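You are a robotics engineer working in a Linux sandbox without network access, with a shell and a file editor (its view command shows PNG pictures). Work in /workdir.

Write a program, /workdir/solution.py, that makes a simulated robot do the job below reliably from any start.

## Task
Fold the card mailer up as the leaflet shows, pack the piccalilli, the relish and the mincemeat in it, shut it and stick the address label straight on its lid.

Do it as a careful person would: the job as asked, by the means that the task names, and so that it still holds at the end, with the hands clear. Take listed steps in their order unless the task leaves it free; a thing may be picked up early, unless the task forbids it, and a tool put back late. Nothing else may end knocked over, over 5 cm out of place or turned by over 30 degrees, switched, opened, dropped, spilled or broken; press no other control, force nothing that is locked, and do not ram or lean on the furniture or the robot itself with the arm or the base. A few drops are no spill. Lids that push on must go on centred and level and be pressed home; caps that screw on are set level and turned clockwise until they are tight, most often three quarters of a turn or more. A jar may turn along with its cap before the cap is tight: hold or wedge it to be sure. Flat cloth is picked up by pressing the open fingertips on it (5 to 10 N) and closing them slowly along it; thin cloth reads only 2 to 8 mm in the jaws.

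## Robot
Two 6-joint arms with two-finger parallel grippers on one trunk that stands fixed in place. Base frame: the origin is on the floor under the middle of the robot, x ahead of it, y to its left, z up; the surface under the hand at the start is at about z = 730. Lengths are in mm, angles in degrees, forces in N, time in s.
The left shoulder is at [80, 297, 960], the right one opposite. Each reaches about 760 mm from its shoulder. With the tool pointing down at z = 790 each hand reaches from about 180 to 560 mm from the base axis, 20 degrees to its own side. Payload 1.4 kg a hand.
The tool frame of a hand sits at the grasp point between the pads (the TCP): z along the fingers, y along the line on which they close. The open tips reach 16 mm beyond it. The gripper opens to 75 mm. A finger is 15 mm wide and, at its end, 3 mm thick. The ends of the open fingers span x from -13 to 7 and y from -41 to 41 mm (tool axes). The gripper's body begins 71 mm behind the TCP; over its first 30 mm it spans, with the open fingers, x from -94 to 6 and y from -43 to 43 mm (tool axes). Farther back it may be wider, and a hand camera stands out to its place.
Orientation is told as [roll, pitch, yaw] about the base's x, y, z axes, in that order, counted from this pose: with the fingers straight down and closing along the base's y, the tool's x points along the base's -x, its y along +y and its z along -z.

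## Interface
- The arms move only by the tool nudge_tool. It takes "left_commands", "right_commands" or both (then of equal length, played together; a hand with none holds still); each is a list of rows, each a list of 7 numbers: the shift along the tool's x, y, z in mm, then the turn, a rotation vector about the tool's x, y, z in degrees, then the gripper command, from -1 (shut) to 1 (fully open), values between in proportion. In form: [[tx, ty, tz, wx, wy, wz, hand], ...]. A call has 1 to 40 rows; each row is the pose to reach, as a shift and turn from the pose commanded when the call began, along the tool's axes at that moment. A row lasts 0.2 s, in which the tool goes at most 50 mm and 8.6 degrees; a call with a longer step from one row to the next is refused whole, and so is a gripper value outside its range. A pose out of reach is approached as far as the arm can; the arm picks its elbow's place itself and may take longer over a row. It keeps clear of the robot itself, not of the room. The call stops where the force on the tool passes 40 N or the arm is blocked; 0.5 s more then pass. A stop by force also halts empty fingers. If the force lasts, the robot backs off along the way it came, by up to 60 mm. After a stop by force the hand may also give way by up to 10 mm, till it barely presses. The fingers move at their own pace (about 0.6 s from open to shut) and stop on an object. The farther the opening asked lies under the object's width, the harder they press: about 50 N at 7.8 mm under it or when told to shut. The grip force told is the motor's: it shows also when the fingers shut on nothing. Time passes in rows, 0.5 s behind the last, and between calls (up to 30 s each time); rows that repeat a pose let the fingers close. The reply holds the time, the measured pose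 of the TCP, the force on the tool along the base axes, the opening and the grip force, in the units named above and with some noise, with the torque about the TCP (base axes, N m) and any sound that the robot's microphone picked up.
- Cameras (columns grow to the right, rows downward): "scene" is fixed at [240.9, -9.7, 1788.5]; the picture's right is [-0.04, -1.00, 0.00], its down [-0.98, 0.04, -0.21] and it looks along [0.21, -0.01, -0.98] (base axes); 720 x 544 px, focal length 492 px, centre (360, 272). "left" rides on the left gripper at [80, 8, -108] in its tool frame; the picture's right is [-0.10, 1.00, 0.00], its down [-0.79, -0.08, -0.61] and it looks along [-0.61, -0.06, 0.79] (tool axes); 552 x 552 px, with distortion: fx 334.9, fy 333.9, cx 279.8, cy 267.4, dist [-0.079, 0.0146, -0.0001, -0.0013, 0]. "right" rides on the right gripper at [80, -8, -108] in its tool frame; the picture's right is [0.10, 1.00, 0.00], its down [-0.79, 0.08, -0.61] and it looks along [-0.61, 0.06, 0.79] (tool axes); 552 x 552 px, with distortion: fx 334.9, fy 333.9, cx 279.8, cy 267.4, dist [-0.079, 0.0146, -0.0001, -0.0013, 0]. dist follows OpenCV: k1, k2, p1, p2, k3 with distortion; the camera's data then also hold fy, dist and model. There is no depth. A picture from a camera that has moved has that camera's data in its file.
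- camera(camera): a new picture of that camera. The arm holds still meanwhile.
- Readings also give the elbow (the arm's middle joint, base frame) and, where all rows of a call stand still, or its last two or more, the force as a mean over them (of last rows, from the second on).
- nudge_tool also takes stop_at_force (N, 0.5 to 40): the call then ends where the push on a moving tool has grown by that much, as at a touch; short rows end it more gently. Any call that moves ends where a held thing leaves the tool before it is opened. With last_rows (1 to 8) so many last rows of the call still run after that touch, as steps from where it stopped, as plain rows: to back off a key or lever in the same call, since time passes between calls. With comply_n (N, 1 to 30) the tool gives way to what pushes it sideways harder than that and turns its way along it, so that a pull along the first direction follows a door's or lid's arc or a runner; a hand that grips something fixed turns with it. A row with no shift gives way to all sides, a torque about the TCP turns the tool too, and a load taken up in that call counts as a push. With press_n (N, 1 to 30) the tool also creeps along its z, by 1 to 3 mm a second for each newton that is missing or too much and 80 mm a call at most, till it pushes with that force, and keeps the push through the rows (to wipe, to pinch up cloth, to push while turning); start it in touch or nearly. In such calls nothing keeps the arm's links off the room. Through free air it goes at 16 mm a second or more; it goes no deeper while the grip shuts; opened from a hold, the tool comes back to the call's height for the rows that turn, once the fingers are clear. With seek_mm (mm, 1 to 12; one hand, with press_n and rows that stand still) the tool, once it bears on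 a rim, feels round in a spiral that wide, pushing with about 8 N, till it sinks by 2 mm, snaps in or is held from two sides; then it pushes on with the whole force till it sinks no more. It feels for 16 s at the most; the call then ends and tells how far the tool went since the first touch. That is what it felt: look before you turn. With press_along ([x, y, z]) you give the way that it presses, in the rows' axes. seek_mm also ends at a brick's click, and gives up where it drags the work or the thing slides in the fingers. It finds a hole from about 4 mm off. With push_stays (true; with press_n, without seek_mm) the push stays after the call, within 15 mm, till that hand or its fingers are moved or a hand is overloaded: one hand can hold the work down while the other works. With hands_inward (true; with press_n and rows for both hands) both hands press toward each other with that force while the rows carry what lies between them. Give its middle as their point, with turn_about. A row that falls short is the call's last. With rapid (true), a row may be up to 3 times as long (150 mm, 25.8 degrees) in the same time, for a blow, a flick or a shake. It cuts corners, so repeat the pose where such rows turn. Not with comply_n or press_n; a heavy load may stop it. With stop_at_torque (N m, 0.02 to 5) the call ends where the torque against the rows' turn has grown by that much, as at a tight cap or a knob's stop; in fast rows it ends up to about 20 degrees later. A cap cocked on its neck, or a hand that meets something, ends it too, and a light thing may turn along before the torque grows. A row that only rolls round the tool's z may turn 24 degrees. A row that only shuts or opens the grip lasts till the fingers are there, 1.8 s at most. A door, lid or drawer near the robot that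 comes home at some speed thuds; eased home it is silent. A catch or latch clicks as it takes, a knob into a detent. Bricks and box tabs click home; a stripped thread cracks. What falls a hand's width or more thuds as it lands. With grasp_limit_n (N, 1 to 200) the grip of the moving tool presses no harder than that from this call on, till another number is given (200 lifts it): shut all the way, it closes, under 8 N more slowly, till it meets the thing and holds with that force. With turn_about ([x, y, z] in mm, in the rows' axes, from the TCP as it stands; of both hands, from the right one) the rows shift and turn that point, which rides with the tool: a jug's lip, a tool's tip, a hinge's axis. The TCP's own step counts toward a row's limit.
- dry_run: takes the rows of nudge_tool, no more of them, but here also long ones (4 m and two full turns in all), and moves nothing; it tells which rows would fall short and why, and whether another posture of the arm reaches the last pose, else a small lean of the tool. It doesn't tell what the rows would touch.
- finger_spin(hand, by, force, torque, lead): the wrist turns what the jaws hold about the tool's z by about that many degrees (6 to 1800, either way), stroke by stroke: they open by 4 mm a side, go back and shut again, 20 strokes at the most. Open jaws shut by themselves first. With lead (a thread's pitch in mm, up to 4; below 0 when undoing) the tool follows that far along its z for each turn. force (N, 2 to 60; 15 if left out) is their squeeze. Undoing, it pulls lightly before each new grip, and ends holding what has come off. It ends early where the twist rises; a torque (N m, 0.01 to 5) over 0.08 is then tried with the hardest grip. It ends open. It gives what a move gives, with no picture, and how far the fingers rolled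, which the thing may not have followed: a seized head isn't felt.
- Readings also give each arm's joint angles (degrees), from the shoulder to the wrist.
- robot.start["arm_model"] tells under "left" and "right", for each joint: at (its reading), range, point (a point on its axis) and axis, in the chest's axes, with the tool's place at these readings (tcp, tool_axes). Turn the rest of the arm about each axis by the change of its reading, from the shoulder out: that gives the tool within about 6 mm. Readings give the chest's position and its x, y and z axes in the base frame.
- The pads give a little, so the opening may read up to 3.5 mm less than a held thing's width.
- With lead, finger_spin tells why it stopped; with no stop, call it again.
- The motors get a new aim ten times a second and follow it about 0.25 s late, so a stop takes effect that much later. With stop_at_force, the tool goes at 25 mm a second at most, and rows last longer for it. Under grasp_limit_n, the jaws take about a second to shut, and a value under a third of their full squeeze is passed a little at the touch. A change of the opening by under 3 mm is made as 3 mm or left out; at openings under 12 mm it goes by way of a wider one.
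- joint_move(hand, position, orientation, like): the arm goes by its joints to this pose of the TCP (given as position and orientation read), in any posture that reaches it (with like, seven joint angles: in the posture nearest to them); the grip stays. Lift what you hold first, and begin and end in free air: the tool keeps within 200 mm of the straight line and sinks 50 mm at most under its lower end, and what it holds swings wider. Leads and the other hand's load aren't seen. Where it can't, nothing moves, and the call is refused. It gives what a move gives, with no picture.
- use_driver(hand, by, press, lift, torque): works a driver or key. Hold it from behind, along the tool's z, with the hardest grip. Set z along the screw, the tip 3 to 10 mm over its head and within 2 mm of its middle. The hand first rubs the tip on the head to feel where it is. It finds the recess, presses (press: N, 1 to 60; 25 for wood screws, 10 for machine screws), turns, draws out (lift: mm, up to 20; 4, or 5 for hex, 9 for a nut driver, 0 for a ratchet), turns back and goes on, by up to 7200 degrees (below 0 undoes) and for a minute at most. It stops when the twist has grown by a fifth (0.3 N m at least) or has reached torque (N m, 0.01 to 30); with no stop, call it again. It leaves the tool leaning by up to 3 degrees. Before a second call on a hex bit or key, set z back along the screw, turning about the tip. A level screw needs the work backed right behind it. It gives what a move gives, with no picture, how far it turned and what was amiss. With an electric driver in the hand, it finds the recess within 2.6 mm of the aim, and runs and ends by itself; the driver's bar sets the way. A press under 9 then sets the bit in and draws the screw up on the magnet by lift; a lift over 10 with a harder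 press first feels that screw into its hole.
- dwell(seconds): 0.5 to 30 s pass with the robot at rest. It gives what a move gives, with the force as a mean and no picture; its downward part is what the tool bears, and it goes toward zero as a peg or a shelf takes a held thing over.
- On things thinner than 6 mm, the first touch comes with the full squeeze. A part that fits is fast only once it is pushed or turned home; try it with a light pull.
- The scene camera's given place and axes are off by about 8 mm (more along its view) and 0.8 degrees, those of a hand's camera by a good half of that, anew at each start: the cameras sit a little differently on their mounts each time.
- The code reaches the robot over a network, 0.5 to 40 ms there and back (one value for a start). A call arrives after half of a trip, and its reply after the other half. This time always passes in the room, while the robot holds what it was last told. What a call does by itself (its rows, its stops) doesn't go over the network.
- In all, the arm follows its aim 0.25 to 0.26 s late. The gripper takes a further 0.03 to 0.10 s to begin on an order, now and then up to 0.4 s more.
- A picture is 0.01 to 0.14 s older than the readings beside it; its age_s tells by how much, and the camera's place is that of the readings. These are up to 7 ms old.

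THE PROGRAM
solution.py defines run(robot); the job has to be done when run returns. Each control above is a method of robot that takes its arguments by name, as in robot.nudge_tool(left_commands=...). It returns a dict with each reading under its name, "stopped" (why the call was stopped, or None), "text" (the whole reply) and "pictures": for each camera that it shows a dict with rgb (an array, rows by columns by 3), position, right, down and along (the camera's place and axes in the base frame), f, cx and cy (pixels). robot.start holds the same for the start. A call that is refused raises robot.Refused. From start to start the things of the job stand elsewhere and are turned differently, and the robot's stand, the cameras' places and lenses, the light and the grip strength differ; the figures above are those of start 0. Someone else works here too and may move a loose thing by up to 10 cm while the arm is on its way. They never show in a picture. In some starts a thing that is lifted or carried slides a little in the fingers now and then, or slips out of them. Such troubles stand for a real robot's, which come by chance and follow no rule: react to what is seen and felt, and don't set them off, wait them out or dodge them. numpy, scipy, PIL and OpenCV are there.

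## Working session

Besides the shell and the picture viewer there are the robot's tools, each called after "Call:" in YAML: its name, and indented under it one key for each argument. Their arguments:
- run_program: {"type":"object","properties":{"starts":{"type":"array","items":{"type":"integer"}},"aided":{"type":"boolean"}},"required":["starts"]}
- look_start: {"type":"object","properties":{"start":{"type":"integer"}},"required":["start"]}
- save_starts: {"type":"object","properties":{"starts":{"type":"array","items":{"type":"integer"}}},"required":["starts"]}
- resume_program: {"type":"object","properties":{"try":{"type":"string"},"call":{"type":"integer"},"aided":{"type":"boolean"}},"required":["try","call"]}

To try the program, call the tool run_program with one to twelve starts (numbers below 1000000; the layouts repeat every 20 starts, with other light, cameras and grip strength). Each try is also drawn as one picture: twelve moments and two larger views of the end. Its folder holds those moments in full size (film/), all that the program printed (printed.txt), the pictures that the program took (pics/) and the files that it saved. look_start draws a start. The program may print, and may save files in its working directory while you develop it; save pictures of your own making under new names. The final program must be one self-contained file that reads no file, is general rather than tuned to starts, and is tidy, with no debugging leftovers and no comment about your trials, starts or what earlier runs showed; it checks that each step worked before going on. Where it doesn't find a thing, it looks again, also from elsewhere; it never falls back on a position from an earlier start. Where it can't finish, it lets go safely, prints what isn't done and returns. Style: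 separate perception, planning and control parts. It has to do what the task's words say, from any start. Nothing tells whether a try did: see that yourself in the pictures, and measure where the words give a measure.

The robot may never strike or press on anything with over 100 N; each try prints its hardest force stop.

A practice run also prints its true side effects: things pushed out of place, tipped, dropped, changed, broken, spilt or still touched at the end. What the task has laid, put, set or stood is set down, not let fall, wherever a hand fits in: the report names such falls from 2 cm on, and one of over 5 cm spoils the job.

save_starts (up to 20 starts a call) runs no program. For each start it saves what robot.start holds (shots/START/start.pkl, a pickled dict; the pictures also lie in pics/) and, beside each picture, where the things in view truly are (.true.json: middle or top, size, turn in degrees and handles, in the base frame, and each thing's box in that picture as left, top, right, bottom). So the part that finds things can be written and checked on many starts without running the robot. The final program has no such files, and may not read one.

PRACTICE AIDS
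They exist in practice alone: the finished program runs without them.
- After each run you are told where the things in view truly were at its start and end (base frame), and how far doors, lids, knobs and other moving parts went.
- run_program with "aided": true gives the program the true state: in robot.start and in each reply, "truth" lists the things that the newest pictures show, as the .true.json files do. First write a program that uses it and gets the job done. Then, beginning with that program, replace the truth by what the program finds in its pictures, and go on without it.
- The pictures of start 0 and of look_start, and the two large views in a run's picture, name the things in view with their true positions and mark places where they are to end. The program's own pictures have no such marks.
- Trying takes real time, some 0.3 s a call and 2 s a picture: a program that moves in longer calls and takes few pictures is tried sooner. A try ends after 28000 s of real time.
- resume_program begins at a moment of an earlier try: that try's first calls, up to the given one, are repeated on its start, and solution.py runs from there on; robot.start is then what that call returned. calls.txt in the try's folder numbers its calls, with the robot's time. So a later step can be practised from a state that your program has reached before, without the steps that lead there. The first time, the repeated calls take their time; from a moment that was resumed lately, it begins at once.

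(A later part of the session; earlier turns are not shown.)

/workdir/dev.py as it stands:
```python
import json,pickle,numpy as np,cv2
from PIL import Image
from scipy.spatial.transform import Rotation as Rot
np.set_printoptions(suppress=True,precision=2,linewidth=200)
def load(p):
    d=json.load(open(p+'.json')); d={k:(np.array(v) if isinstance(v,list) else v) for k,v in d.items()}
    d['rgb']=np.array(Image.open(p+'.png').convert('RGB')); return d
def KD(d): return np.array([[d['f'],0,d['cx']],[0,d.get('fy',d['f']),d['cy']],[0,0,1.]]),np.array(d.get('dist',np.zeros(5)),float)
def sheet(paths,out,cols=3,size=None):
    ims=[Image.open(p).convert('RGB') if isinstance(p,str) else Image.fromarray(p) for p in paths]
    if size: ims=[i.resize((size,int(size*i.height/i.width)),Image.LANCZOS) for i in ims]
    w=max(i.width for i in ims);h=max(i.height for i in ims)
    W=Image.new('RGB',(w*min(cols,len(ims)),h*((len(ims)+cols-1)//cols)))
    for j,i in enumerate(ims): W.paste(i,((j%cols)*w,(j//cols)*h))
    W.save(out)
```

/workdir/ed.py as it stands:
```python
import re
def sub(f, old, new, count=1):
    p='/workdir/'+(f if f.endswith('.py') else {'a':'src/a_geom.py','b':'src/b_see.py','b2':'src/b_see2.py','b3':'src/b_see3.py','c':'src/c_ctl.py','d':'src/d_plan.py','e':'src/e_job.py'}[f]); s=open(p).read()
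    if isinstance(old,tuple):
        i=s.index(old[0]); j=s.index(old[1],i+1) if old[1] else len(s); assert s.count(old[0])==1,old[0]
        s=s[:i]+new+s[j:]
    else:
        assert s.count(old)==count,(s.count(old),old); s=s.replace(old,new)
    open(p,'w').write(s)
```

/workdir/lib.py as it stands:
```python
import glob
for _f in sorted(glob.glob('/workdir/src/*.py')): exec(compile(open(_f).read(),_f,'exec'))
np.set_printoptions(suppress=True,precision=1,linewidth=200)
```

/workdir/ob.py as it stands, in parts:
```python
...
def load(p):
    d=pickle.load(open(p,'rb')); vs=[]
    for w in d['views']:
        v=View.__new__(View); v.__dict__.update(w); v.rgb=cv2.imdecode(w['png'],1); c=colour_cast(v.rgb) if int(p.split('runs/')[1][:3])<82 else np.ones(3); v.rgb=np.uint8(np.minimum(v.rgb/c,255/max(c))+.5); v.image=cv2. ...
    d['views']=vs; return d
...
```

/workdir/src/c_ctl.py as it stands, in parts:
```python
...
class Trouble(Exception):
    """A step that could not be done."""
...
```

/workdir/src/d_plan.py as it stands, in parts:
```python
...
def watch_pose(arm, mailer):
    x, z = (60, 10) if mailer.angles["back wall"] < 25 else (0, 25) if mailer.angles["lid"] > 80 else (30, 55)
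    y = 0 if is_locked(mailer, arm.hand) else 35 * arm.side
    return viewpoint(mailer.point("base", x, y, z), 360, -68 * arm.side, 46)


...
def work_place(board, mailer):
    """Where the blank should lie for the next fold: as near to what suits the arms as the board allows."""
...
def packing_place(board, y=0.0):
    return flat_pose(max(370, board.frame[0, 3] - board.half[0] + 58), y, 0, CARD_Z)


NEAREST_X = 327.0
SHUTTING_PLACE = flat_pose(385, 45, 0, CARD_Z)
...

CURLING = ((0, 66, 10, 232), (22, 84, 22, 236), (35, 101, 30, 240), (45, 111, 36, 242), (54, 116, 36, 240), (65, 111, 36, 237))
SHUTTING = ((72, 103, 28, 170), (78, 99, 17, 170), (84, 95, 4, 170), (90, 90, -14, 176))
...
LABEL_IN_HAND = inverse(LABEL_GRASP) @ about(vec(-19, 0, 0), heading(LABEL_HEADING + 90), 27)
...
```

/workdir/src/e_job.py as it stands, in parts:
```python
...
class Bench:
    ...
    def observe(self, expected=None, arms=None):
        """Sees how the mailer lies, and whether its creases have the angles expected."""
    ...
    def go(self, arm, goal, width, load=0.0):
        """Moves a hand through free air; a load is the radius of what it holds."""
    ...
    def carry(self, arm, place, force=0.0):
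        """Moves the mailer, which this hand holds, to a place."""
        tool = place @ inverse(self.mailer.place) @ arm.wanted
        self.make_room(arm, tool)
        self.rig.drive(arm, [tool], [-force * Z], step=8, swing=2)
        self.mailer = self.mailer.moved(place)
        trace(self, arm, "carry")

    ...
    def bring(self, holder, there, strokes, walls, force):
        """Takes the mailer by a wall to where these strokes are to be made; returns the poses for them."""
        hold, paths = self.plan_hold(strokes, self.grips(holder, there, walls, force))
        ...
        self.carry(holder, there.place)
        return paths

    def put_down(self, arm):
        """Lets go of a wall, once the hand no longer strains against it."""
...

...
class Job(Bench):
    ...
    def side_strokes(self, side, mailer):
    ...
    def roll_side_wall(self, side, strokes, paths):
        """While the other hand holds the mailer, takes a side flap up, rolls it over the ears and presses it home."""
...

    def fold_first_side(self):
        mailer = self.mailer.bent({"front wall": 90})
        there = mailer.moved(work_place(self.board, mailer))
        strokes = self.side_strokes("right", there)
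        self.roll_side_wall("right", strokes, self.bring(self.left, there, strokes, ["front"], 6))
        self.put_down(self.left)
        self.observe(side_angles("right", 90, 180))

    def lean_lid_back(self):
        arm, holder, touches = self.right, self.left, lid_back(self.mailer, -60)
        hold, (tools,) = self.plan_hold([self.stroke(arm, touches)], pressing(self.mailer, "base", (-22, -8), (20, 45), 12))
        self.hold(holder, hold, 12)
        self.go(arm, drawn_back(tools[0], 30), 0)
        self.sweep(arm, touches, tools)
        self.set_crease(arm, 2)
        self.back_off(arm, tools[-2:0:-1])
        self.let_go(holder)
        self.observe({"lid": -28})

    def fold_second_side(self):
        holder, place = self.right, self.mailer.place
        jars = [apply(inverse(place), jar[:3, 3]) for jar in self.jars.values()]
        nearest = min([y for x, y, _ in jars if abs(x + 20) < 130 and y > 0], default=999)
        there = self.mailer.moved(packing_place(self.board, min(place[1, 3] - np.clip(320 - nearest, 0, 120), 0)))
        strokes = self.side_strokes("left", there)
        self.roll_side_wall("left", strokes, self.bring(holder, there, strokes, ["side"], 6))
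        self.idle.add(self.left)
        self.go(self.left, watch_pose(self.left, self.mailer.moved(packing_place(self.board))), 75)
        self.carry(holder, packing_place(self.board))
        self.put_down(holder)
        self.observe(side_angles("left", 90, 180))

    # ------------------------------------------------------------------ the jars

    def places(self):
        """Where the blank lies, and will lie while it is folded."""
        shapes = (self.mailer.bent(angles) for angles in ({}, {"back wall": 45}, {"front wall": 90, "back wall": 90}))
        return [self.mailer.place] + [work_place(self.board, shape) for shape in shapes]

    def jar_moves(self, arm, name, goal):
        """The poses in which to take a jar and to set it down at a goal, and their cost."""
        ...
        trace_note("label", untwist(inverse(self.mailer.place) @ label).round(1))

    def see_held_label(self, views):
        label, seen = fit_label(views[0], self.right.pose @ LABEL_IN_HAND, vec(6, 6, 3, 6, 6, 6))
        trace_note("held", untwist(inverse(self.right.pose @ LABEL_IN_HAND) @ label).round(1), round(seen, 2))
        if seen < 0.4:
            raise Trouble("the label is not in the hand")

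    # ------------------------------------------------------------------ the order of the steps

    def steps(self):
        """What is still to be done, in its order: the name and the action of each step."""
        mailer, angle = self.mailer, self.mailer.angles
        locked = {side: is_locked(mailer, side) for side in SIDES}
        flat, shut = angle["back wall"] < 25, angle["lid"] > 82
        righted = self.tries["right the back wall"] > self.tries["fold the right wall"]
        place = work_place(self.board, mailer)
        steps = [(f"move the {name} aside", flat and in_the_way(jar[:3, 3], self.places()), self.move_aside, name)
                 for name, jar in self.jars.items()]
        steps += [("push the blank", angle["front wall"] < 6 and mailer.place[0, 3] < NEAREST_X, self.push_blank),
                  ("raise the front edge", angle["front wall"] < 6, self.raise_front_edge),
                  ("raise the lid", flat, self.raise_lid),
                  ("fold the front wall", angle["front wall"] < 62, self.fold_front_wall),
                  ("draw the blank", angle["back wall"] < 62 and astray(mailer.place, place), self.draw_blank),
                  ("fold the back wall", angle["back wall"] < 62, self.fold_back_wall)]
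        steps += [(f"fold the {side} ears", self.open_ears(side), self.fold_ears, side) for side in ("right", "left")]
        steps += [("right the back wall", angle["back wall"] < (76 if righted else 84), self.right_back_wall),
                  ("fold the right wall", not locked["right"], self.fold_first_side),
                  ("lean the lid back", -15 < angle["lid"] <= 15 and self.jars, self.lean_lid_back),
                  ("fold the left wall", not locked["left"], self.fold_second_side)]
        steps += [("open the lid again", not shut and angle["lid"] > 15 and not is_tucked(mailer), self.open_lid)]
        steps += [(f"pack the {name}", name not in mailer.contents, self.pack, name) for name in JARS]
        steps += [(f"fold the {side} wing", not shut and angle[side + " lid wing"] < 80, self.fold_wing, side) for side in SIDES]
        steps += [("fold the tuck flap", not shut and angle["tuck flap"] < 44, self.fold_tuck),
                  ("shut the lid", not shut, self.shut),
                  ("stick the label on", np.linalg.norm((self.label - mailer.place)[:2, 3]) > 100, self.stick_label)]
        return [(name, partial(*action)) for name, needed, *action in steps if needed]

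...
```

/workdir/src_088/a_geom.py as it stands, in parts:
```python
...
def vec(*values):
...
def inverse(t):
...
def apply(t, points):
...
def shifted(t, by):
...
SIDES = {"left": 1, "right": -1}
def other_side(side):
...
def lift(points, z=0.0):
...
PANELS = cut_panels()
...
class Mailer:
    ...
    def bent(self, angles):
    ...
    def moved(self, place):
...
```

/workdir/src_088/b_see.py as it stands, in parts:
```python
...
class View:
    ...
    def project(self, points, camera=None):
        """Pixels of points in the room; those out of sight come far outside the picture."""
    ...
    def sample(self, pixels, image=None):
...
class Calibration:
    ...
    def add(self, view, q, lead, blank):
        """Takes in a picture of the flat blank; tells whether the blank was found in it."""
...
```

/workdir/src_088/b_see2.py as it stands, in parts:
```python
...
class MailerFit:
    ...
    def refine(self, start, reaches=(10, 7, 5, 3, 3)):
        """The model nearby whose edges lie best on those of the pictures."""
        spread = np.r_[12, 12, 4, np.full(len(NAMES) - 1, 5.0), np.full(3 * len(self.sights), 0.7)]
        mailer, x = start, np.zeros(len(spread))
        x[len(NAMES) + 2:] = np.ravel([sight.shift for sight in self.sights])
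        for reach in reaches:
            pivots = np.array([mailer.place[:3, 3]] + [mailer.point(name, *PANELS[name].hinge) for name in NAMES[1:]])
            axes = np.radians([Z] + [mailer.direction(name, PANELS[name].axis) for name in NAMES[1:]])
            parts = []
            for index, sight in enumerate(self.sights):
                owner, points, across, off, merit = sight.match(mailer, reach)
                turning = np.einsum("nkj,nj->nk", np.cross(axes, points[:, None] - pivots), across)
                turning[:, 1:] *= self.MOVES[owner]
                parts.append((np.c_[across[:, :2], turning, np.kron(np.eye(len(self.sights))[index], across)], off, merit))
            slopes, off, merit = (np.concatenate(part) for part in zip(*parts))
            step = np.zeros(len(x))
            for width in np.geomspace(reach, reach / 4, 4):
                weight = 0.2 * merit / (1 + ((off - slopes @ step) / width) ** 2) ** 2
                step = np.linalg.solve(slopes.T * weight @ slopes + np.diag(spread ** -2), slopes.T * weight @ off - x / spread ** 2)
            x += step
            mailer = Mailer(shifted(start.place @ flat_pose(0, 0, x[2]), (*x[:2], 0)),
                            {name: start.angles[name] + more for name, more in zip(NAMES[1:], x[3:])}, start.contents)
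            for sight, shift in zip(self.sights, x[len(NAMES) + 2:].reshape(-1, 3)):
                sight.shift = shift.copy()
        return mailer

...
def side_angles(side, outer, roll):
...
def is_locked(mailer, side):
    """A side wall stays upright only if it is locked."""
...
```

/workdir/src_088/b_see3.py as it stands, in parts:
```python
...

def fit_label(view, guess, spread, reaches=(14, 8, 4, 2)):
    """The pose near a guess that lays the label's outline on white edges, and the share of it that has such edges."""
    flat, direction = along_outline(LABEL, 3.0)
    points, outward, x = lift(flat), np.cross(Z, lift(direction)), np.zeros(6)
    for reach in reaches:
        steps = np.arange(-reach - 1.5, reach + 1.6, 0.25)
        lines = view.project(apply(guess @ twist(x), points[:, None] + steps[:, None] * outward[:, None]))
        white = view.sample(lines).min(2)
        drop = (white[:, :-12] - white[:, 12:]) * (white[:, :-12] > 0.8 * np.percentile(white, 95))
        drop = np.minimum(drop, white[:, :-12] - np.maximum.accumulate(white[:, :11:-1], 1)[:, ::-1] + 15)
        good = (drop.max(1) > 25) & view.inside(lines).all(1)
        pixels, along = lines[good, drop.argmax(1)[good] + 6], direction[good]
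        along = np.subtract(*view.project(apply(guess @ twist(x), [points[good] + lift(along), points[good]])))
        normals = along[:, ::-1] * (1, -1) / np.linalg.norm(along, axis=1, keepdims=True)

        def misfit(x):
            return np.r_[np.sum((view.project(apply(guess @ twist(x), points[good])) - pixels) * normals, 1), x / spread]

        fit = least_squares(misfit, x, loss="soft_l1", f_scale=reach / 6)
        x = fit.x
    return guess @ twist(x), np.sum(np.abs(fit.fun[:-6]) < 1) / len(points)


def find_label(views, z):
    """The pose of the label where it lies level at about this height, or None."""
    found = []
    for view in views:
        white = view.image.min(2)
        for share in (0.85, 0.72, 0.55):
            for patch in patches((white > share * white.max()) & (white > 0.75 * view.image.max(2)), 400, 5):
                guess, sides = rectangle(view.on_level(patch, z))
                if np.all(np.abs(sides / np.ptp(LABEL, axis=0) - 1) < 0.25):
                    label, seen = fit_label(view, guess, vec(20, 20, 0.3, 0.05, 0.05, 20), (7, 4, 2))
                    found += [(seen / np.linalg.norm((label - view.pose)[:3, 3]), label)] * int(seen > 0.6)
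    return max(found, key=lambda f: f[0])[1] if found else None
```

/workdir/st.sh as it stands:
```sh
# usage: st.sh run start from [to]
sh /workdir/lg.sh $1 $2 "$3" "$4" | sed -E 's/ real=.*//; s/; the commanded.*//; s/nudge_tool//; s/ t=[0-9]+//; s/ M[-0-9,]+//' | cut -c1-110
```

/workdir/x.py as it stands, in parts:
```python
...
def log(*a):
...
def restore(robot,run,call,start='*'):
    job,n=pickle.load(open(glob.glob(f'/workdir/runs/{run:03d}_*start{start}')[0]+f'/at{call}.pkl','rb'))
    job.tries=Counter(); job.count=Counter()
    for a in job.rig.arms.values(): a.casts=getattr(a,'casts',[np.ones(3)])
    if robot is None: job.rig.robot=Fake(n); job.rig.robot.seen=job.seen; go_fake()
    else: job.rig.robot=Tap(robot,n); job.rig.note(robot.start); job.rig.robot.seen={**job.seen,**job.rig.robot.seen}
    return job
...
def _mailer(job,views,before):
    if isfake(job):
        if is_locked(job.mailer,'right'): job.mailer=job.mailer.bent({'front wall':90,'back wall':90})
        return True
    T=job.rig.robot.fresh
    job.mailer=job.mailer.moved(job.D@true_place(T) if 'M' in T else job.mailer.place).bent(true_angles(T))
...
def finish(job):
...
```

```bash
cd /workdir; cat runs/089_start79/log.txt | sed -E 's/ real=.*//; s/ t=[0-9]+//; s/ w[0-9]+//; s/ [lr][a-z]{2}[=~][0-9]+//g; s/^ +//; s/ M[-0-9,]+//' | tr '\n' '|' | sed 's/STEP/\n/g' | cut -c1-1100; cat ob.py | head -20
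```

```text
 open the lid again #554|plan l 33 |87/22/-28 |0/45/80 -80/45/80|hold l -32,91,50 m -7,-1,-3 F 0,1,-15 y-93 t0 bw=91 fw=91 tf=42|s r -60,-75,92 m 0,0,1 F 0,0,-1|s r -41,-75,121 m 0,0,-1 F 0,0,1|s r -5,-77,152 m 10,-2,5 F 0,1,1 bw=90 tf=40|s r 19,-75,163 m 1,0,-1 F 0,1,1 bw=89 tf=39|s r 55,-74,169 m 1,0,1 F 0,1,1 y-92 lid=-9|s r 90,-75,164 m 1,0,3 F 0,1,0 lid=-26|s r 118,-72,146 m -4,3,1 F 1,1,0 bw=88 lid=-40 tf=41|s r 142,-74,106 m -4,1,-12 F 1,0,-1 lid=-68 tf=42|set r 142,-74,110 m -4,1,-9 F 2,0,-1 bw=87 lid=-64|SEE #573 y-92 t0 lid=-26 tf=43 | err -1,0,0|
 fold the tuck flap #573|plan l 7 |89/10/-91 |94/42/73 116/72/42|hold l 15,95,49 m -5,3,-4 F 0,0,-13 bw=89 lid=-26 tf=43|gripped r 91,-36,165 m 2,-1,0 F 0,0,0 tf=41|twisted r 94,-36,137 m 1,-1,2 F -1,0,0 bw=90 lid=-40 tf=107|off r 72,-63,184 m 3,1,0 F -1,-1,1 bw=89 lid=-28 tf=58|SEE #588 y-92 t0 lid=-28 tf=58 | err -2,0,0|
 shut the lid #588|plan l 25 |88/14/-46 |91/40/85 85/41/103|hold l -32,93,50 m -7,2,-3 F 0,0,-15 |s r 86,-13,172 m -2,7,7 F 0,-1,0 fw=90 lid=-27 tf=59|s r 27,-20,159 m 1,0,-6 F 0,-1,0 bw=91 tf=73|s r -25,-27,133 m -6,-7,-5 F 1,0,-1|s r -41,-28,102 m -5,-8,-6 F 3,1,-2 fw=91 tf=90|s r -29,-18,97 m 11,2,11 F 3,1,-3 bw=89 tf=116|s r -27,-16,85 m 14,4,13 F 3,1,-4 tf=126|s r -39,-16,64 m 6,4,6 F 1,-1,-2 fw=90 tf=118|down r -35,-28,54 m -26,-8,-23 F -3,-1,-4 fw=89 tf=88|down r -35,-28,53 m -23,-8,-18 F -2,0,-5 |down r -34,-28,53 m -21,-8,-11 F -1,1,-6 |down r -34,-28,53 m -14,-8,-5 F -1,1,-7 |set r -34,-27,53 m -14,-7,-4 F -1,1,-15 |SEE #615 y-92 t0 fw=89 | err 0,0,0 tf~88|
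 stick the label on #615|LABEL True err 2,0,1,0 0|at r 65,-511,76 m 1,0,-1 F 0,-1,1 bw=91|got r 58,-515,124 m -1,-3,2 F 0,0,0 |NOTE held [  0.6   4.    8.1 -55.9 -10.  -31.6] 0.48|hold l 11,6,52 m -7,2,-3 F 0,0,-7|SEE #648 y-92 t0 fw=89 | err -1,-1,0|NOTE label [ -0.1 -18.5  53.   -0.   -0.3  -1.7]|END #654|
from x import *
from dev import sheet
def load(p):
    d=pickle.load(open(p,'rb')); vs=[]
    for w in d['views']:
        v=View.__new__(View); v.__dict__.update(w); v.rgb=cv2.imdecode(w['png'],1); c=colour_cast(v.rgb) if int(p.split('runs/')[1][:3])<82 else np.ones(3); v.rgb=np.uint8(np.minimum(v.rgb/c,255/max(c))+.5); v.image=cv2.GaussianBlur(v.rgb.astype(np.float32),(0,0),.7); vs.append(v)
    d['views']=vs; return d
if __name__=='__main__':
    ps=sorted(glob.glob(sys.argv[1])); ims=[v.rgb for p in ps for v in load(p)['views']]; print(ps)
    sheet(ims[:20],'v/s.png',int(sys.argv[3]) if len(sys.argv)>3 else 4,int(sys.argv[2]) if len(sys.argv)>2 else 360)
```

```bash
cd /workdir && cat > t2.py <<'EOF'
from ob import *
ims=[]
for f in sorted(glob.glob('runs/08[089]_*/held_label*.pkl')):
    d=load(f); v=d['views'][0]; T=d['hands']['right'][0]
    g=lift(np.mgrid[-10:30:4,-38:40:4].reshape(2,-1).T)
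    out=[]
    for sh in (0*Z,vec(0,110,-50),vec(110,0,0),vec(0,0,-45)):
        px=v.project(apply(shifted(T@LABEL_IN_HAND,sh),g)); c=v.sample(px)
        lid=np.median(v.sample(v.project(apply(d['mailer'].frames['lid'],PANELS['lid'].cloud))),0)
        w=(c.min(1)>0.75*c.max(1))&(c.min(1)>0.75*lid.max()); out.append(round(w.mean(),2))
    print(f[5:16],out,lid)
    im=v.rgb.copy()
    for p in v.project(apply(T@LABEL_IN_HAND,g)): cv2.circle(im,tuple(np.int32(p).tolist()),0,(255,0,0),-1)
    ims.append(im[100:330,170:400])
sheet(ims,'v/s.png',6,230)
EOF
python t2.py
```

```text
080_start20 [np.float64(0.96), np.float64(0.0), np.float64(0.0), np.float64(0.56)] [185.09 171.77 130.15]
080_start36 [np.float64(0.78), np.float64(0.0), np.float64(0.26), np.float64(0.5)] [166.43 137.33  94.01]
088_start60 [np.float64(0.99), np.float64(0.0), np.float64(0.0), np.float64(0.49)] [192.37 171.52 126.61]
088_start61 [np.float64(0.96), np.float64(0.0), np.float64(0.11), np.float64(0.56)] [197.14 173.23 126.48]
088_start64 [np.float64(0.93), np.float64(0.0), np.float64(0.0), np.float64(0.55)] [181.47 158.48 112.22]
088_start65 [np.float64(0.99), np.float64(0.0), np.float64(0.0), np.float64(0.61)] [193.63 170.08 125.32]
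088_start69 [np.float64(0.95), np.float64(0.0), np.float64(0.0), np.float64(0.61)] [186.06 159.77 115.64]
088_start70 [np.float64(0.98), np.float64(0.0), np.float64(0.0), np.float64(0.55)] [214.77 189.55 135.55]
088_start74 [np.float64(0.94), np.float64(0.02), np.float64(0.0), np.float64(0.46)] [242.97 212.83 161.46]
088_start77 [np.float64(0.9), np.float64(0.0), np.float64(0.0), np.float64(0.49)] [215.25 191.26 141.27]
089_start79 [np.float64(0.96), np.float64(0.0), np.float64(0.0), np.float64(0.57)] [223.44 200.96 151.89]
```

View /workdir/v/s.png

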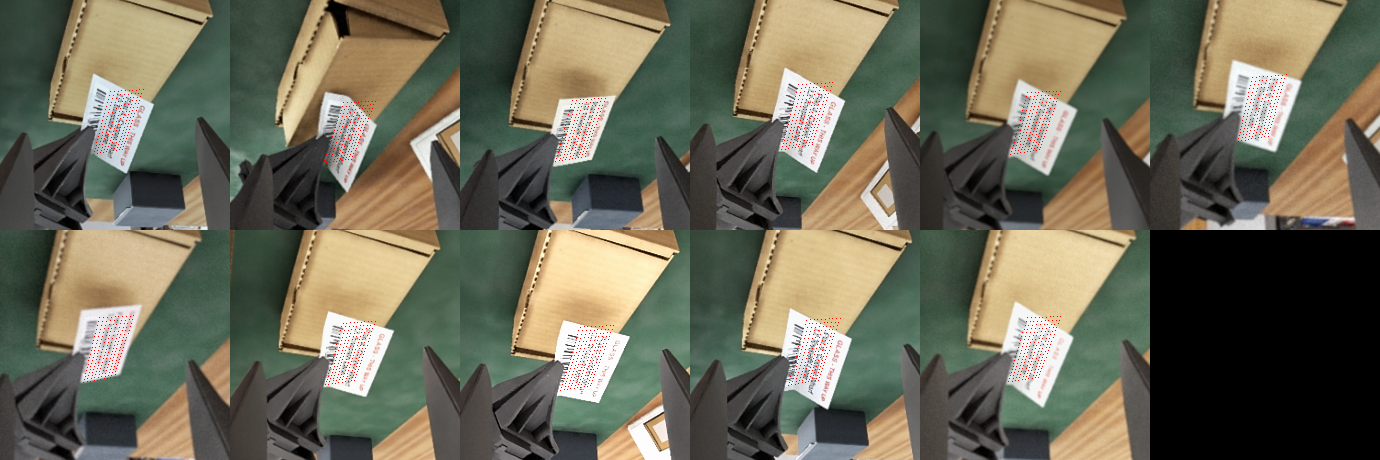

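```bash
cd /workdir && cat > t.py <<'EOF'
from ed import sub
sub('d','(35, 101, 30, 240), (45, 111, 36, 242), (54, 116, 36, 240), (65, 111, 36, 237))','(35, 99, 30, 240), (45, 109, 36, 242), (54, 114, 36, 240), (65, 111, 36, 237))')
sub('e',('    def see_held_label(','    # ------------------------------------------------------------------ the order'),'''    def see_held_label(self, views):
        if white_share(views[0], self.right.pose @ LABEL_IN_HAND, self.mailer) < 0.35:
            raise Trouble("the label is not in the hand")

''')
sub('b3','''def find_label(''','''def white_share(view, label, mailer):
    """The share of a label with this pose that looks white beside the mailer's lid."""
    colours = view.sample(view.project(apply(label, lift(np.mgrid[-10:30:4, -38:40:4].reshape(2, -1).T))))
    card = np.median(view.sample(view.project(apply(mailer.frames["lid"], PANELS["lid"].cloud))), 0)
    return np.mean(colours.min(1) > 0.75 * np.maximum(colours.max(1), card.max()))


def find_label(''')
sub('b3','def fit_label(view, guess, spread, reaches=(14, 8, 4, 2)):\n    """The pose near','def fit_label(view, guess):\n    """The level pose near')
sub('b3','''    for reach in reaches:
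        steps = np.arange(-reach - 1.5''','''    spread = vec(20, 20, 0.3, 0.05, 0.05, 20)
    for reach in (7, 4, 2):
        steps = np.arange(-reach - 1.5''')
sub('b3','fit_label(view, guess, vec(20, 20, 0.3, 0.05, 0.05, 20), (7, 4, 2))','fit_label(view, guess)')
sub('e',('    def fold_first_side(','    def lean_lid_back('),'''    def fold_side(self, side):
        """Folds a side wall while the other hand holds the mailer by the front wall, or by the other side wall."""
        arm, holder = self.rig.arms[side], self.rig.arms[other_side(side)]
        mailer, last = self.mailer.bent({"front wall": 90}), is_locked(self.mailer, holder.hand)
        place = packing_place(self.board) if last else work_place(self.board, mailer)
        there = mailer.moved(clear_of_jars(place, self.jars.values(), arm.side))
        strokes = self.side_strokes(side, there)
        self.roll_side_wall(side, strokes, self.bring(holder, there, strokes, ["side" if last else "front"], 6))
        if last:
            self.go(arm, watch_pose(arm, self.mailer.moved(place)), 75)
            self.idle.add(arm)
            self.carry(holder, place)
        self.put_down(holder)
        self.observe(side_angles(side, 90, 180))

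''')
sub('e',('    def fold_second_side(','    # ------------------------------------------------------------------ the jars'),'')
sub('d','''NEAREST_X =''','''def clear_of_jars(place, jars, side):
    """This place of the mailer, moved away from the jars that would hinder a hand at one side of it."""
    spots = [apply(inverse(place), jar[:3, 3]) for jar in jars]
    nearest = min([side * y for x, y, _ in spots if abs(x + 20) < 130 and side * y > 0], default=999)
    return shifted(place, -side * np.clip(320 - nearest, 0, 120) * Y)


NEAREST_X =''')
sub('e',('        steps += [("right the back wall"','        steps += [("open the lid again"'),'''        steps += [("right the back wall", angle["back wall"] < (76 if righted else 84), self.right_back_wall),
                  ("lean the lid back", len(loose) < 2 and abs(angle["lid"]) <= 15 and self.jars, self.lean_lid_back)]
        steps += [(f"fold the {side} wall", True, self.fold_side, side) for side in sorted(loose, key=rolls.get)]
''')
sub('e','''        locked = {side: is_locked(mailer, side) for side in SIDES}
''','''        rolls = {side: self.tries[f"fold the {side} wall"] for side in ("right", "left")}
        loose = [side for side in rolls if not is_locked(mailer, side)]
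''')
sub('e','> self.tries["fold the right wall"]','> sum(rolls.values())')
sub('e','self.fold_ears, side) for side in ("right", "left")]','self.fold_ears, side) for side in loose]')
sub('x.py','job.tries=Counter(); job.count=Counter()','job.tries=getattr(job,"tries",Counter()); job.count=Counter(); job.tries[job.steps()[0][0]]-=int(job.tries[job.steps()[0][0]]>0)')
EOF
python t.py; cat > t2.py <<'EOF'
from x import *
HALT.add('pack the piccalilli')
job=restore(None,88,372,78); finish(job)
job=restore(None,88,339,72); finish(job)
job=restore(None,88,246,79); finish(job)
EOF
OMP_NUM_THREADS=1 python t2.py | cut -c1-130 | sed 's/ real.*//'; grep -n "def is_locked" -B12 -A14 src/b_see2.py; cat > solution.py <<'EOF'
import sys; sys.path.insert(0,'/workdir')
from x import *
def run(robot):
    HALT.update({('*',3),'pack the piccalilli'}); finish(restore(robot,88,372,78))
EOF
```

```text
STEP fold the left wall #372 t=915
   plan r 75 |90/32/90 |2/52/-84 0/20/0 |40/12/-20
STEP right the back wall #409 t=71
   plan l 18 |-90/20/0 |-80/32/120 -80/32/120
STEP lean the lid back #422 t=118
   plan l 12 |-120/20/-60 |-0/45/40 -0/12/80
STEP fold the right wall #437 t=148
   plan l 14 |0/0/0 |-0/52/90 0/5/0 |0/0/0
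STEP pack the piccalilli #472 t=212
HALT
END #472 t=212
STEP fold the left wall #339 t=866
   plan r 84 |90/32/90 |12/56/-59 0/15/0 |40/12/-20
STEP right the back wall #376 t=72
   plan l 13 |-90/20/-30 |-0/45/100 20/32/120
STEP lean the lid back #388 t=113
   plan l 12 |-120/20/-60 |-20/45/40 -0/12/80
STEP fold the right wall #403 t=142
   plan l 60 |0/0/0 |-0/52/90 0/0/0 |0/0/0
STEP pack the piccalilli #438 t=208
HALT
END #438 t=208
STEP right the back wall #246 t=658
   plan l 10 |-120/20/-30 |-20/22/120 -20/32/120
STEP fold the left wall #258 t=40
   plan r 47 |90/32/90 |5/53/-77 0/25/0 |40/12/-20
STEP lean the lid back #295 t=112
   plan l 12 |-120/20/-60 |-20/45/40 -0/12/80
STEP fold the right wall #310 t=141
   plan l 57 |0/16/0 |-2/52/84 0/25/0 |0/0/0
   ARMS right -13 331
   ARMS right -13 334
   ARMS right -13 337
STEP pack the piccalilli #348 t=215
HALT
END #348 t=215
196-
197-
198-SIDE_SHAPES = [(outer, roll) for outer in range(0, 71, 10) for roll in range(0, 2 * outer + 21, 20)] + [(90, 180)]
199-CREASE_RANGES = {"back wall": range(0, 97, 4), "front wall": range(0, 97, 8), "lid": range(-44, 96, 4),
200-                 "tuck flap": range(-10, 111, 8),
201-                 **{f"{side} {part}": range(-9, 100, 9) for side in SIDES for part in ("lid wing", "front ear", "back ear")}}
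202-
203-
204-def side_angles(side, outer, roll):
205-    return {side + " outer wall": outer, side + " wall top": roll / 2, side + " inner wall": roll / 2}
206-
207-
208:def is_locked(mailer, side):
209-    """A side wall stays upright only if it is locked."""
210-    return mailer.angles[side + " outer wall"] > 78
211-
212-
213-def held_square(mailer):
214-    parts = ("outer wall", "wall top", "inner wall", "front ear", "back ear")
215-    names = [f"{side} {part}" for side in SIDES if is_locked(mailer, side) for part in parts]
216-    return names and names + ["front wall", "back wall"]
217-
218-
219-def squared(mailer):
220-    """The mailer with all that its locked side walls hold at right angles, and the lid's slope kept."""
221-    angles = dict.fromkeys(held_square(mailer), 90.0)
222-    return mailer.bent({**angles, "lid": mailer.angles["lid"] + mailer.angles["back wall"] - 90} if angles else {})
```

```bash
cd /workdir && cat > t.py <<'EOF'
from ed import sub
sub('x.py','; job.tries[job.steps()[0][0]]-=int(job.tries[job.steps()[0][0]]>0)','''
    for name in re.findall(rf'STEP (.*) #{call} ',open(glob.glob(f'/workdir/runs/{run:03d}_*start{start}')[0]+'/log.txt').read())[-1:]: job.tries[name]-=int(job.tries[name]>0)''')
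sub('x.py',"if is_locked(job.mailer,'right'):","if any(is_locked(job.mailer,s) for s in SIDES):")
EOF
python t.py; OMP_NUM_THREADS=1 python t2.py | cut -c1-130 | sed 's/ real.*//'
```

```text
STEP right the back wall #372 t=915
   plan l 15 |-90/30/-60 |-0/22/120 -0/12/120
STEP fold the left wall #384 t=42
   plan r 76 |90/32/90 |2/52/-84 0/20/0 |40/12/-20
STEP lean the lid back #421 t=113
   plan l 13 |-120/20/-60 |-0/45/40 -0/12/80
STEP fold the right wall #436 t=143
   plan l 15 |0/8/0 |-0/52/90 0/10/0 |-60/0/0
STEP pack the piccalilli #471 t=209
HALT
END #471 t=209
STEP right the back wall #339 t=866
   plan l 15 |-90/20/0 |-80/32/120 -60/32/120
STEP fold the left wall #352 t=47
   plan r 85 |90/32/90 |12/56/-59 0/20/0 |40/12/-20
STEP lean the lid back #389 t=120
   plan l 15 |-120/20/-60 |-0/45/40 -0/12/80
STEP fold the right wall #404 t=150
   plan l 68 |0/8/0 |-0/52/90 0/30/0 |-60/0/0
STEP pack the piccalilli #439 t=219
HALT
END #439 t=219
STEP fold the right wall #246 t=658
   plan l 60 |-90/32/-90 |-2/52/84 0/25/0 |-40/12/0
STEP lean the lid back #283 t=72
   plan l 13 |-120/20/-60 |-0/45/40 -0/12/80
STEP fold the left wall #298 t=102
   plan r 57 |0/16/0 |5/53/-77 0/25/0 |60/0/0
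STEP pack the piccalilli #336 t=177
HALT
END #336 t=177
```

Call:
resume_program:
  try: "088_start78"
  call: 372
  aided: true

```text
start 78: the program ran to its end; ended at 1206 s after 146 calls; force stops 1, the hardest at 40 N; side effects: none; picture: runs/090_start78/film.png
truly, at the start (base frame, mm): card mailer middle [342.0, -103.0, 740.0], turned -91.0 degrees; piccalilli middle [247.0, 82.0, 758.0], turned -139.0 degrees; card mailer inside top [346.0, -103.0, 742.0], turned -91.0 degrees; relish middle [355.0, 170.0, 758.0], turned 42.0 degrees; mincemeat middle [577.0, 227.0, 758.0], turned 164.0 degrees; address label middle [454.0, -439.0, 814.0], turned -91.0 degrees; card mailer right outer wall middle [341.0, -220.0, 740.0], turned to 0.0 degrees (shut 90.0, open 0.0); card mailer left inner wall middle [344.0, 74.0, 740.0], turned to -0.0 degrees (shut 90.0, open 0.0); card mailer right wall top middle [340.0, -250.0, 740.0], turned to -0.0 degrees (shut 90.0, open 0.0); card mailer left wall top middle [344.0, 45.0, 740.0], turned to -0.0 degrees (shut 90.0, open 0.0); card mailer right front ear middle [264.0, -212.0, 740.0], turned to -0.0 degrees (shut 90.0, open 0.0); card mailer right inner wall middle [340.0, -279.0, 740.0], turned to -0.0 degrees (shut 90.0, open 0.0); card mailer right back ear middle [417.0, -213.0, 740.0], turned to 0.0 degrees (shut 90.0, open 0.0); card mailer left outer wall middle [343.0, 15.0, 740.0], turned to 0.0 degrees (shut 90.0, open 0.0); card mailer left front ear middle [266.0, 8.0, 740.0], turned to -0.0 degrees (shut 90.0, open 0.0); card mailer front wall middle [264.0, -102.0, 740.0], turned to 0.0 degrees (shut 90.0, open 0.0)
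truly, at the end (base frame, mm): card mailer middle [362.0, -8.0, 740.0], turned -90.0 degrees; piccalilli middle [480.0, 197.0, 758.0], turned 161.0 degrees; card mailer inside top [366.0, -8.0, 742.0], turned -90.0 degrees; relish middle [503.0, 281.0, 758.0], turned 43.0 degrees; mincemeat middle [577.0, 227.0, 758.0], turned 164.0 degrees; address label middle [454.0, -439.0, 814.0], turned -91.0 degrees; card mailer left lid wing middle [436.0, 91.0, 840.0], turned to -0.2 degrees (shut 90.0, open 0.0); card mailer right lid wing middle [436.0, -106.0, 840.0], turned to -0.7 degrees (shut 90.0, open 0.0); card mailer tuck flap middle [466.0, -8.0, 905.0], turned to -1.4 degrees (shut 90.0, open 0.0); card mailer right inner wall middle [362.0, -108.0, 798.0], turned to 71.2 degrees (shut 90.0, open 0.0); card mailer left wall top middle [362.0, 80.0, 794.0], turned to 79.5 degrees (shut 90.0, open 0.0); card mailer right wall top middle [362.0, -132.0, 785.0], turned to 37.0 degrees (shut 90.0, open 0.0); card mailer lid middle [436.0, -8.0, 839.0], turned to -23.0 degrees (shut 90.0, open 0.0); card mailer left inner wall middle [362.0, 76.0, 769.0], turned to 99.6 degrees (shut 90.0, open 0.0); card mailer left outer wall middle [362.0, 83.0, 767.0], turned to 89.5 degrees (shut 90.0, open 0.0); card mailer right front ear middle [333.0, -95.0, 766.0], turned to 89.2 degrees (shut 90.0, open 0.0)
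truly, parts that move: card mailer right outer wall turns from 90 (shut) to 0 (open) degrees: 0 at the start, 0 to 90.5 on the way, 50.8 at the end; card mailer left inner wall turns from 90 (shut) to 0 (open) degrees: -0 at the start, -0 to 107.7 on the way, 99.6 at the end; card mailer right wall top turns from 90 (shut) to 0 (open) degrees: -0 at the start, -0 to 69 on the way, 37 at the end; card mailer left wall top turns from 90 (shut) to 0 (open) degrees: -0 at the start, -0.3 to 92.2 on the way, 79.5 at the end; card mailer right front ear turns from 90 (shut) to 0 (open) degrees: -0 at the start, -20.1 to 158 on the way, 89.2 at the end; card mailer right inner wall turns from 90 (shut) to 0 (open) degrees: -0 at the start, -0 to 120.4 on the way, 71.2 at the end; card mailer right back ear turns from 90 (shut) to 0 (open) degrees: 0 at the start, -19.7 to 138.4 on the way, 85.2 at the end; card mailer left outer wall turns from 90 (shut) to 0 (open) degrees: 0 at the start, 0 to 90.5 on the way, 89.5 at the end
```

```bash
cd /workdir; cat > one.sh <<'EOF'
# usage: one.sh run start [from [to]] : one line a step
sed -n "/${3:-STEP}/,/${4:-^END}/p" /workdir/runs/$(printf %03d $1)_start$2/log.txt | sed -E 's/ real=.*//; s/ t=[0-9]+//; s/^ +//; s/ M[-0-9,]+//; s/nudge_tool //; s/; the commanded.*//; s/ t0//' | grep -v "^plan" | tr '\n' '|' | sed 's/STEP/\n/g' | cut -c1-${W:-1400}; echo
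EOF
sh one.sh 90 78
```

```text
 right the back wall #372|hold l -8,25,4 m 0,5,0 F 0,-1,-14 w0 y-90 bw=81 fw=86 lbe=93 lfe=90 lid=2 rbe=79 rfe=90 rin=70|s r 60,-53,77 m 0,2,-5 F 0,-1,2 w0 bw=89 rbe=85 rwt=37|s r 53,-51,83 m 5,4,1 F -1,-1,2 w0 bw=93 lid=4 rbe=88|set r 53,-53,82 m 6,2,-1 F -2,-1,2 w0 |SEE #386 y-90 bw=86 fw=85 lbe=93 lfe=90 lid=3 rbe=83 rfe=90 rin=70 row=50 rwt=37 | err 1,-1,0 rfe~94 rwt~47 rin~59|
 fold the left wall #386|took r -48,-35,21 m 3,1,2 F 0,1,-1 w2 bw=84 fw=90 lid=2 rbe=81 row=51|carry r -50,-34,20 m 2,2,1 F 0,0,0 w2|carry r -51,-36,19 m 1,0,0 F 0,0,0 w2 t9|carry r -48,-37,20 m 3,-1,1 F 0,1,-6 w2 y-91 bw=83 lin=8 low=34 lwt=9|roll l -21,139,9 m -3,5,-8 F 0,-1,1 w28 lin=2 low=53 lwt=2|roll l -15,146,24 m 4,6,-6 F 0,-1,1 w54 low=75|roll l -14,140,34 m 5,4,-4 F 0,-1,1 w72 lin=3 low=86 lwt=4|roll l -21,118,32 m -3,2,-1 F 0,-2,-2 w72 lin=12 low=90 lwt=14|roll l -22,102,22 m -3,1,-1 F 1,-2,-2 w72 lin=13 lwt=38|roll l -24,97,13 m -5,1,-1 F 1,-2,-5 w62 lin=12 lwt=79|roll l -20,93,12 m -2,-1,2 F 1,-1,-7 w53 bw=84 lbe=95 lin=23 lwt=90 row=50|roll l -18,92,8 m 1,-1,1 F 0,0,-4 w40 lbe=93 lin=48 lwt=91 row=49|roll l -19,93,6 m 0,-1,1 F 0,0,-3 w24 lbe=90 lin=70 low=89 lwt=92|squeeze l -19,85,6 m -1,-1,0 F 0,0,0 w8 lin=108 low=90 lwt=73|call 407 heard: click|rub l -18,86,2 m 0,0,-4 F -1,0,-1 w10 bw=88 lbe=89 lin=99 lwt=82 rbe=84|released l -34,84,66 m 7,-2,-1 F -1,0,2 w30 lfe=89 lin=98 lwt=81|pressed l -13,89,55 m -2,4,-2 F 0,0,-12 w5 lbe=90 lfe=90|SEE #422 y-91 fw=91 lfe=89 lin=98 low=90 lwt=81 lid=2 rin=70 rwt=37 | err 1,0,0 lwt~90 lin~90 rwt~46 rin~59|
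 lean the lid back #422|hold l -4,46,3 m 4,1,1 F -1,0,-11 w0 fw=88 lbe=89 lfe=89|s r 30,-44,126 m -2,1,-1 F -1,-1,2 w0 |s r 58,-46,134 m 8,-1,5 F 1,0,0 w0 bw=87 lid=-5|s r 78,-39,135 m 9,6,7 F 0,-1,-1 w0 bw=83 lid=-12 tf=-3|s r 88,-47,122 m 1,-2,1 F -1,0,-1 w0 lid=-25 tf=-4|s r 99,-49,109 m -4,-4,-1 F 0,0,-2 w0 lid=-34|s r 96,-43,95 m -21,2,0 F 2,0,-3 w0 lid=-41 tf=-2|set r 101,-44,92 m -15,1,-3 F 4,0,-3 w0 bw=82 lbe=90 lid=-47|SEE #439 y-90 fw=88 lfe=89 lin=98 low=90 lwt=81 lid=-23 rin=70 rwt=37 tf=-2 | err -1,-1,0 lwt~90 lin~90 rwt~48 rin~60|
 fold the right wall #439|took l -28,87,19 m 0,0,0 F 0,0,1 w9 y-90 bw=88 lfe=90 lin=99 lwt=82 lid=-23|carry l -29,84,20 m -1,-3,1 F 0,0,0 w9 y-91 lbe=89 lfe=89|carry l -28,86,20 m 0,-2,1 F 0,0,-4 w9 fw=89 lbe=90 lfe=90|roll r -22,-104,49 m 0,8,14 F 0,2,-2 w75 fw=88 rbe=88 row=79|roll r -28,-94,28 m -5,3,-6 F 1,1,0 w75 rbe=90 row=90|roll r -22,-92,34 m 1,5,2 F 1,1,0 w60 lin=98|roll r -16,-97,30 m 6,0,2 F 1,0,-1 w46 rbe=88 rin=75 row=80 rwt=39|roll r -15,-96,24 m 7,1,7 F 0,0,-6 w43 rfe=92 rin=94 row=79 rwt=33|roll r -21,-95,11 m 2,2,4 F 0,-1,-5 w38 rbe=89 rfe=89 rin=103 row=86 rwt=42|roll r -22,-94,3 m 1,2,-2 F 0,-1,-2 w27 rin=110 row=89 rwt=53|squeeze r -18,-87,7 m 4,-2,1 F -1,1,0 w8 y-89 t1 fw=89 rbe=90 rfe=90 rin=120 row=90 rwt=60|rub r -20,-89,3 m 2,-4,-3 F -1,0,-2 w10 y-90 lbe=89 lfe=89 lin=99 lwt=81 rin=119|squeeze r -20,-88,1 m 1,0,-5 F 0,0,3 w8 rin=120|rub r -20,-89,2 m 1,-1,-4 F -1,-1,-1 w10 lin=100 rin=119|squeeze r -21,-89,1 m 0,1,-5 F -1,-1,3 w8 |rub r -20,-90,2 m 1,-1,-4 F 0,-1,-2 w10 lwt=80|released r -31,-92,71 m 2,-2,1 F 0,0,-1 w30 y-91 t1 lin=99 lwt=81 rbe=85 rfe=89 rin=71 row=52 rwt=37|pressed r -13,-89,55 m 0,-1,0 F 0,0,-13 w5 lin=100 lwt=80 rin=83 row=49 rwt=39|carry l -27,85,19 m 1,-2,0 F 0,0,-1 w9 lwt=81|SEE #478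 y-90 fw=89 lin=99 low=90 lwt=80 lid=-23 rfe=89 rin=71 rwt=37 tf=-2 | err 0,0,0 lwt~90 lin~90 row~50 rwt~51 rin~55|
 fold the right wall #478|took l -27,87,21 m 1,0,2 F 0,0,-1 w9 y-90 lbe=90 lfe=90|carry l -28,83,21 m 0,-4,2 F 0,0,-1 w9 y-91 lbe=89 lfe=89|carry l -27,83,21 m 1,-4,2 F 0,0,-5 w9 t1 rin=71 row=51 rwt=37|roll r -25,-111,37 m -3,2,2 F 0,1,0 w75 rbe=87 row=70|roll r -29,-96,34 m -7,3,0 F 1,3,0 w75 lbe=90 lfe=90 rbe=90 rfe=90 row=90|roll r -25,-94,33 m -4,5,1 F 2,2,0 w60 lbe=89 lfe=89|roll r -11,-95,30 m 11,3,2 F 1,0,0 w46 y-90 lbe=90 lfe=90 rbe=89 rin=72 row=85|roll r -11,-97,24 m 11,2,7 F 0,0,-4 w43 rbe=88 rin=88 row=79 rwt=39|roll r -17,-99,10 m 4,0,3 F 0,-1,-4 w41 rbe=89 rfe=89 rin=102 row=86 rwt=44|roll r -19,-94,5 m 3,5,0 F 0,-1,-2 w26 rin=110 row=89 rwt=52|squeeze r -18,-87,9 m 2,-2,3 F -1,1,-1 w8 t1 lin=99 rbe=90 rfe=90 rin=120 row=90 rwt=60|rub r -21,-92,7 m -1,-7,1 F 0,1,-5 w10 bw=89 lbe=89 lfe=89 lin=102 lwt=79 rin=119 rwt=61|squeeze r -21,-92,6 m 0,-1,0 F 0,0,0 w8 bw=88 lin=101 rin=120 rwt=59|rub r -19,-95,5 m 2,-3,-1 F 0,0,-3 w10 t1 bw=89 fw=88 lin=102 rin=119 rwt=60|squeeze r -20,-94,4 m -1,-1,-2 F 0,0,2 w8 |rub r -18,-96,6 m 1,-2,0 F 0,0,-4 w10|released r -29,-91,67 m 1,2,-3 F 0,0,2 w30 y-91 t3 lin=100 lwt=80 rbe=87 rfe=89 rin=72 row=67 rwt=37|pressed r -6,-92,55 m 4,0,0 F 0,0,-12 w4 y-90 fw=89 lin=102 lwt=78 rbe=86 rin=84 row=51 rwt=39|carry l -24,83,20 m 4,-4,1 F 0,1,0 w9 t1 lin=100 lwt=80|SEE #518 y-90 fw=89 lin=100 low=90 lwt=80 lid=-23 rfe=89 rin=71 rwt=37 | err
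 fold the right wall #518|HALT|END #518|
```

```bash
cd /workdir && cat > t.py <<'EOF'
from ed import sub
sub('d',('ROLL_BENT_SIDE =','CLOSE_SIDE ='),'''ROLL_BENT_SIDE = ((146, 34, 52, 75, 0, 0, 52, 107), (128, 33, 52, 75, 0, 0, 52, 107), (110, 30, 52, 75, 2, 0, 70, 107),
                  (95, 26, 52, 75, 4, 0, 90, 107), (95, 17, 56, 52, 5, 1, 90, 115), (95, 9, 56, 42, 5, 26, 90, 140),
                  (95, 12, 44, 54, 3, 1, 90, 125), (96, 10, 27, 53, 1, 2.5, 90, 125))
''')
sub('e','''            if np.linalg.norm(touch.push[:2]) > 1.5:
''','''            if np.linalg.norm(touch.push[:2]) > 1.5 - touch.push[2]:
''')
EOF
python t.py; cat > t2.py <<'EOF'
from x import *
HALT.add('pack the piccalilli')
job=restore(None,90,439,78); finish(job)
job=restore(None,90,386,78); job.tries['fold the left wall']=2; job.tries['right the back wall']=5; HALT.add('lean the lid back'); finish(job)
EOF
OMP_NUM_THREADS=1 python t2.py | cut -c1-130 | sed 's/ real.*//'; cat > solution.py <<'EOF'
import sys; sys.path.insert(0,'/workdir')
from x import *
def run(robot):
    HALT.update({('*',3),'lean the lid back'}); job=restore(robot,88,372,78); job.tries['fold the left wall']=3; job.tries['right the back wall']+=3; finish(job)
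EOF
```

```text
STEP fold the right wall #439 t=1055
   plan l 20 |0/8/0 |-0/52/90 0/10/0 |-60/0/0
STEP pack the piccalilli #475 t=71
HALT
END #475 t=71
STEP fold the right wall #386 t=958
   plan l 28 |-90/24/-90 |-2/52/84 0/20/0 |-60/12/20
STEP lean the lid back #421 t=68
HALT
END #421 t=68
```

Call:
resume_program:
  try: "088_start78"
  call: 372
  aided: true

```text
start 78: the program ran to its end; ended at 1045 s after 66 calls; force stops 0; side effects: none; picture: runs/091_start78/film.png
truly, at the start (base frame, mm): card mailer middle [342.0, -103.0, 740.0], turned -91.0 degrees; piccalilli middle [247.0, 82.0, 758.0], turned -139.0 degrees; card mailer inside top [346.0, -103.0, 742.0], turned -91.0 degrees; relish middle [355.0, 170.0, 758.0], turned 42.0 degrees; mincemeat middle [577.0, 227.0, 758.0], turned 164.0 degrees; address label middle [454.0, -439.0, 814.0], turned -91.0 degrees; card mailer right outer wall middle [341.0, -220.0, 740.0], turned to 0.0 degrees (shut 90.0, open 0.0); card mailer left inner wall middle [344.0, 74.0, 740.0], turned to -0.0 degrees (shut 90.0, open 0.0); card mailer right wall top middle [340.0, -250.0, 740.0], turned to -0.0 degrees (shut 90.0, open 0.0); card mailer left wall top middle [344.0, 45.0, 740.0], turned to -0.0 degrees (shut 90.0, open 0.0); card mailer right front ear middle [264.0, -212.0, 740.0], turned to -0.0 degrees (shut 90.0, open 0.0); card mailer right inner wall middle [340.0, -279.0, 740.0], turned to -0.0 degrees (shut 90.0, open 0.0); card mailer right back ear middle [417.0, -213.0, 740.0], turned to 0.0 degrees (shut 90.0, open 0.0); card mailer left outer wall middle [343.0, 15.0, 740.0], turned to 0.0 degrees (shut 90.0, open 0.0); card mailer left front ear middle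 [266.0, 8.0, 740.0], turned to -0.0 degrees (shut 90.0, open 0.0); card mailer front wall middle [264.0, -102.0, 740.0], turned to 0.0 degrees (shut 90.0, open 0.0)
truly, at the end (base frame, mm): card mailer middle [343.0, 5.0, 740.0], turned -93.0 degrees; piccalilli middle [480.0, 197.0, 758.0], turned 161.0 degrees; card mailer inside top [347.0, 5.0, 742.0], turned -93.0 degrees; relish middle [503.0, 281.0, 758.0], turned 43.0 degrees; mincemeat middle [577.0, 227.0, 758.0], turned 164.0 degrees; address label middle [454.0, -439.0, 814.0], turned -91.0 degrees; card mailer left lid wing middle [406.0, 101.0, 844.0], turned to -0.2 degrees (shut 90.0, open 0.0); card mailer right lid wing middle [397.0, -96.0, 844.0], turned to -0.7 degrees (shut 90.0, open 0.0); card mailer tuck flap middle [405.0, 3.0, 916.0], turned to -0.0 degrees (shut 90.0, open 0.0); card mailer right inner wall middle [338.0, -105.0, 807.0], turned to 73.5 degrees (shut 90.0, open 0.0); card mailer right wall top middle [337.0, -120.0, 785.0], turned to 5.4 degrees (shut 90.0, open 0.0); card mailer lid middle [402.0, 3.0, 843.0], turned to 2.1 degrees (shut 90.0, open 0.0); card mailer left front ear middle [316.0, 94.0, 767.0], turned to 89.6 degrees (shut 90.0, open 0.0); card mailer left back ear middle [378.0, 90.0, 767.0], turned to 92.9 degrees (shut 90.0, open 0.0); card mailer right outer wall middle [338.0, -102.0, 761.0], turned to 51.6 degrees (shut 90.0, open 0.0); card mailer right front ear middle [308.0, -80.0, 767.0], turned to 90.4 degrees (shut 90.0, open 0.0)
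truly, parts that move: card mailer right outer wall turns from 90 (shut) to 0 (open) degrees: 0 at the start, 0 to 90.5 on the way, 51.6 at the end; card mailer left inner wall turns from 90 (shut) to 0 (open) degrees: -0 at the start, -0 to 1.1 on the way, 1 at the end; card mailer right wall top turns from 90 (shut) to 0 (open) degrees: -0 at the start, -8.1 to 48.7 on the way, 5.4 at the end; card mailer left wall top turns from 90 (shut) to 0 (open) degrees: -0 at the start, -0 to 1.3 on the way, 1.1 at the end; card mailer right front ear turns from 90 (shut) to 0 (open) degrees: -0 at the start, -0 to 90.4 on the way, 90.4 at the end; card mailer right inner wall turns from 90 (shut) to 0 (open) degrees: -0 at the start, -0 to 123.8 on the way, 73.5 at the end; card mailer right back ear turns from 90 (shut) to 0 (open) degrees: 0 at the start, 0 to 131.7 on the way, 83.3 at the end; card mailer left outer wall turns from 90 (shut) to 0 (open) degrees: 0 at the start, 0 to 0.8 on the way, 0.3 at the end
Could not fold the right wall: the flap is caught between the fingers.
Could not fold the right wall: the flap is caught between the fingers.
```

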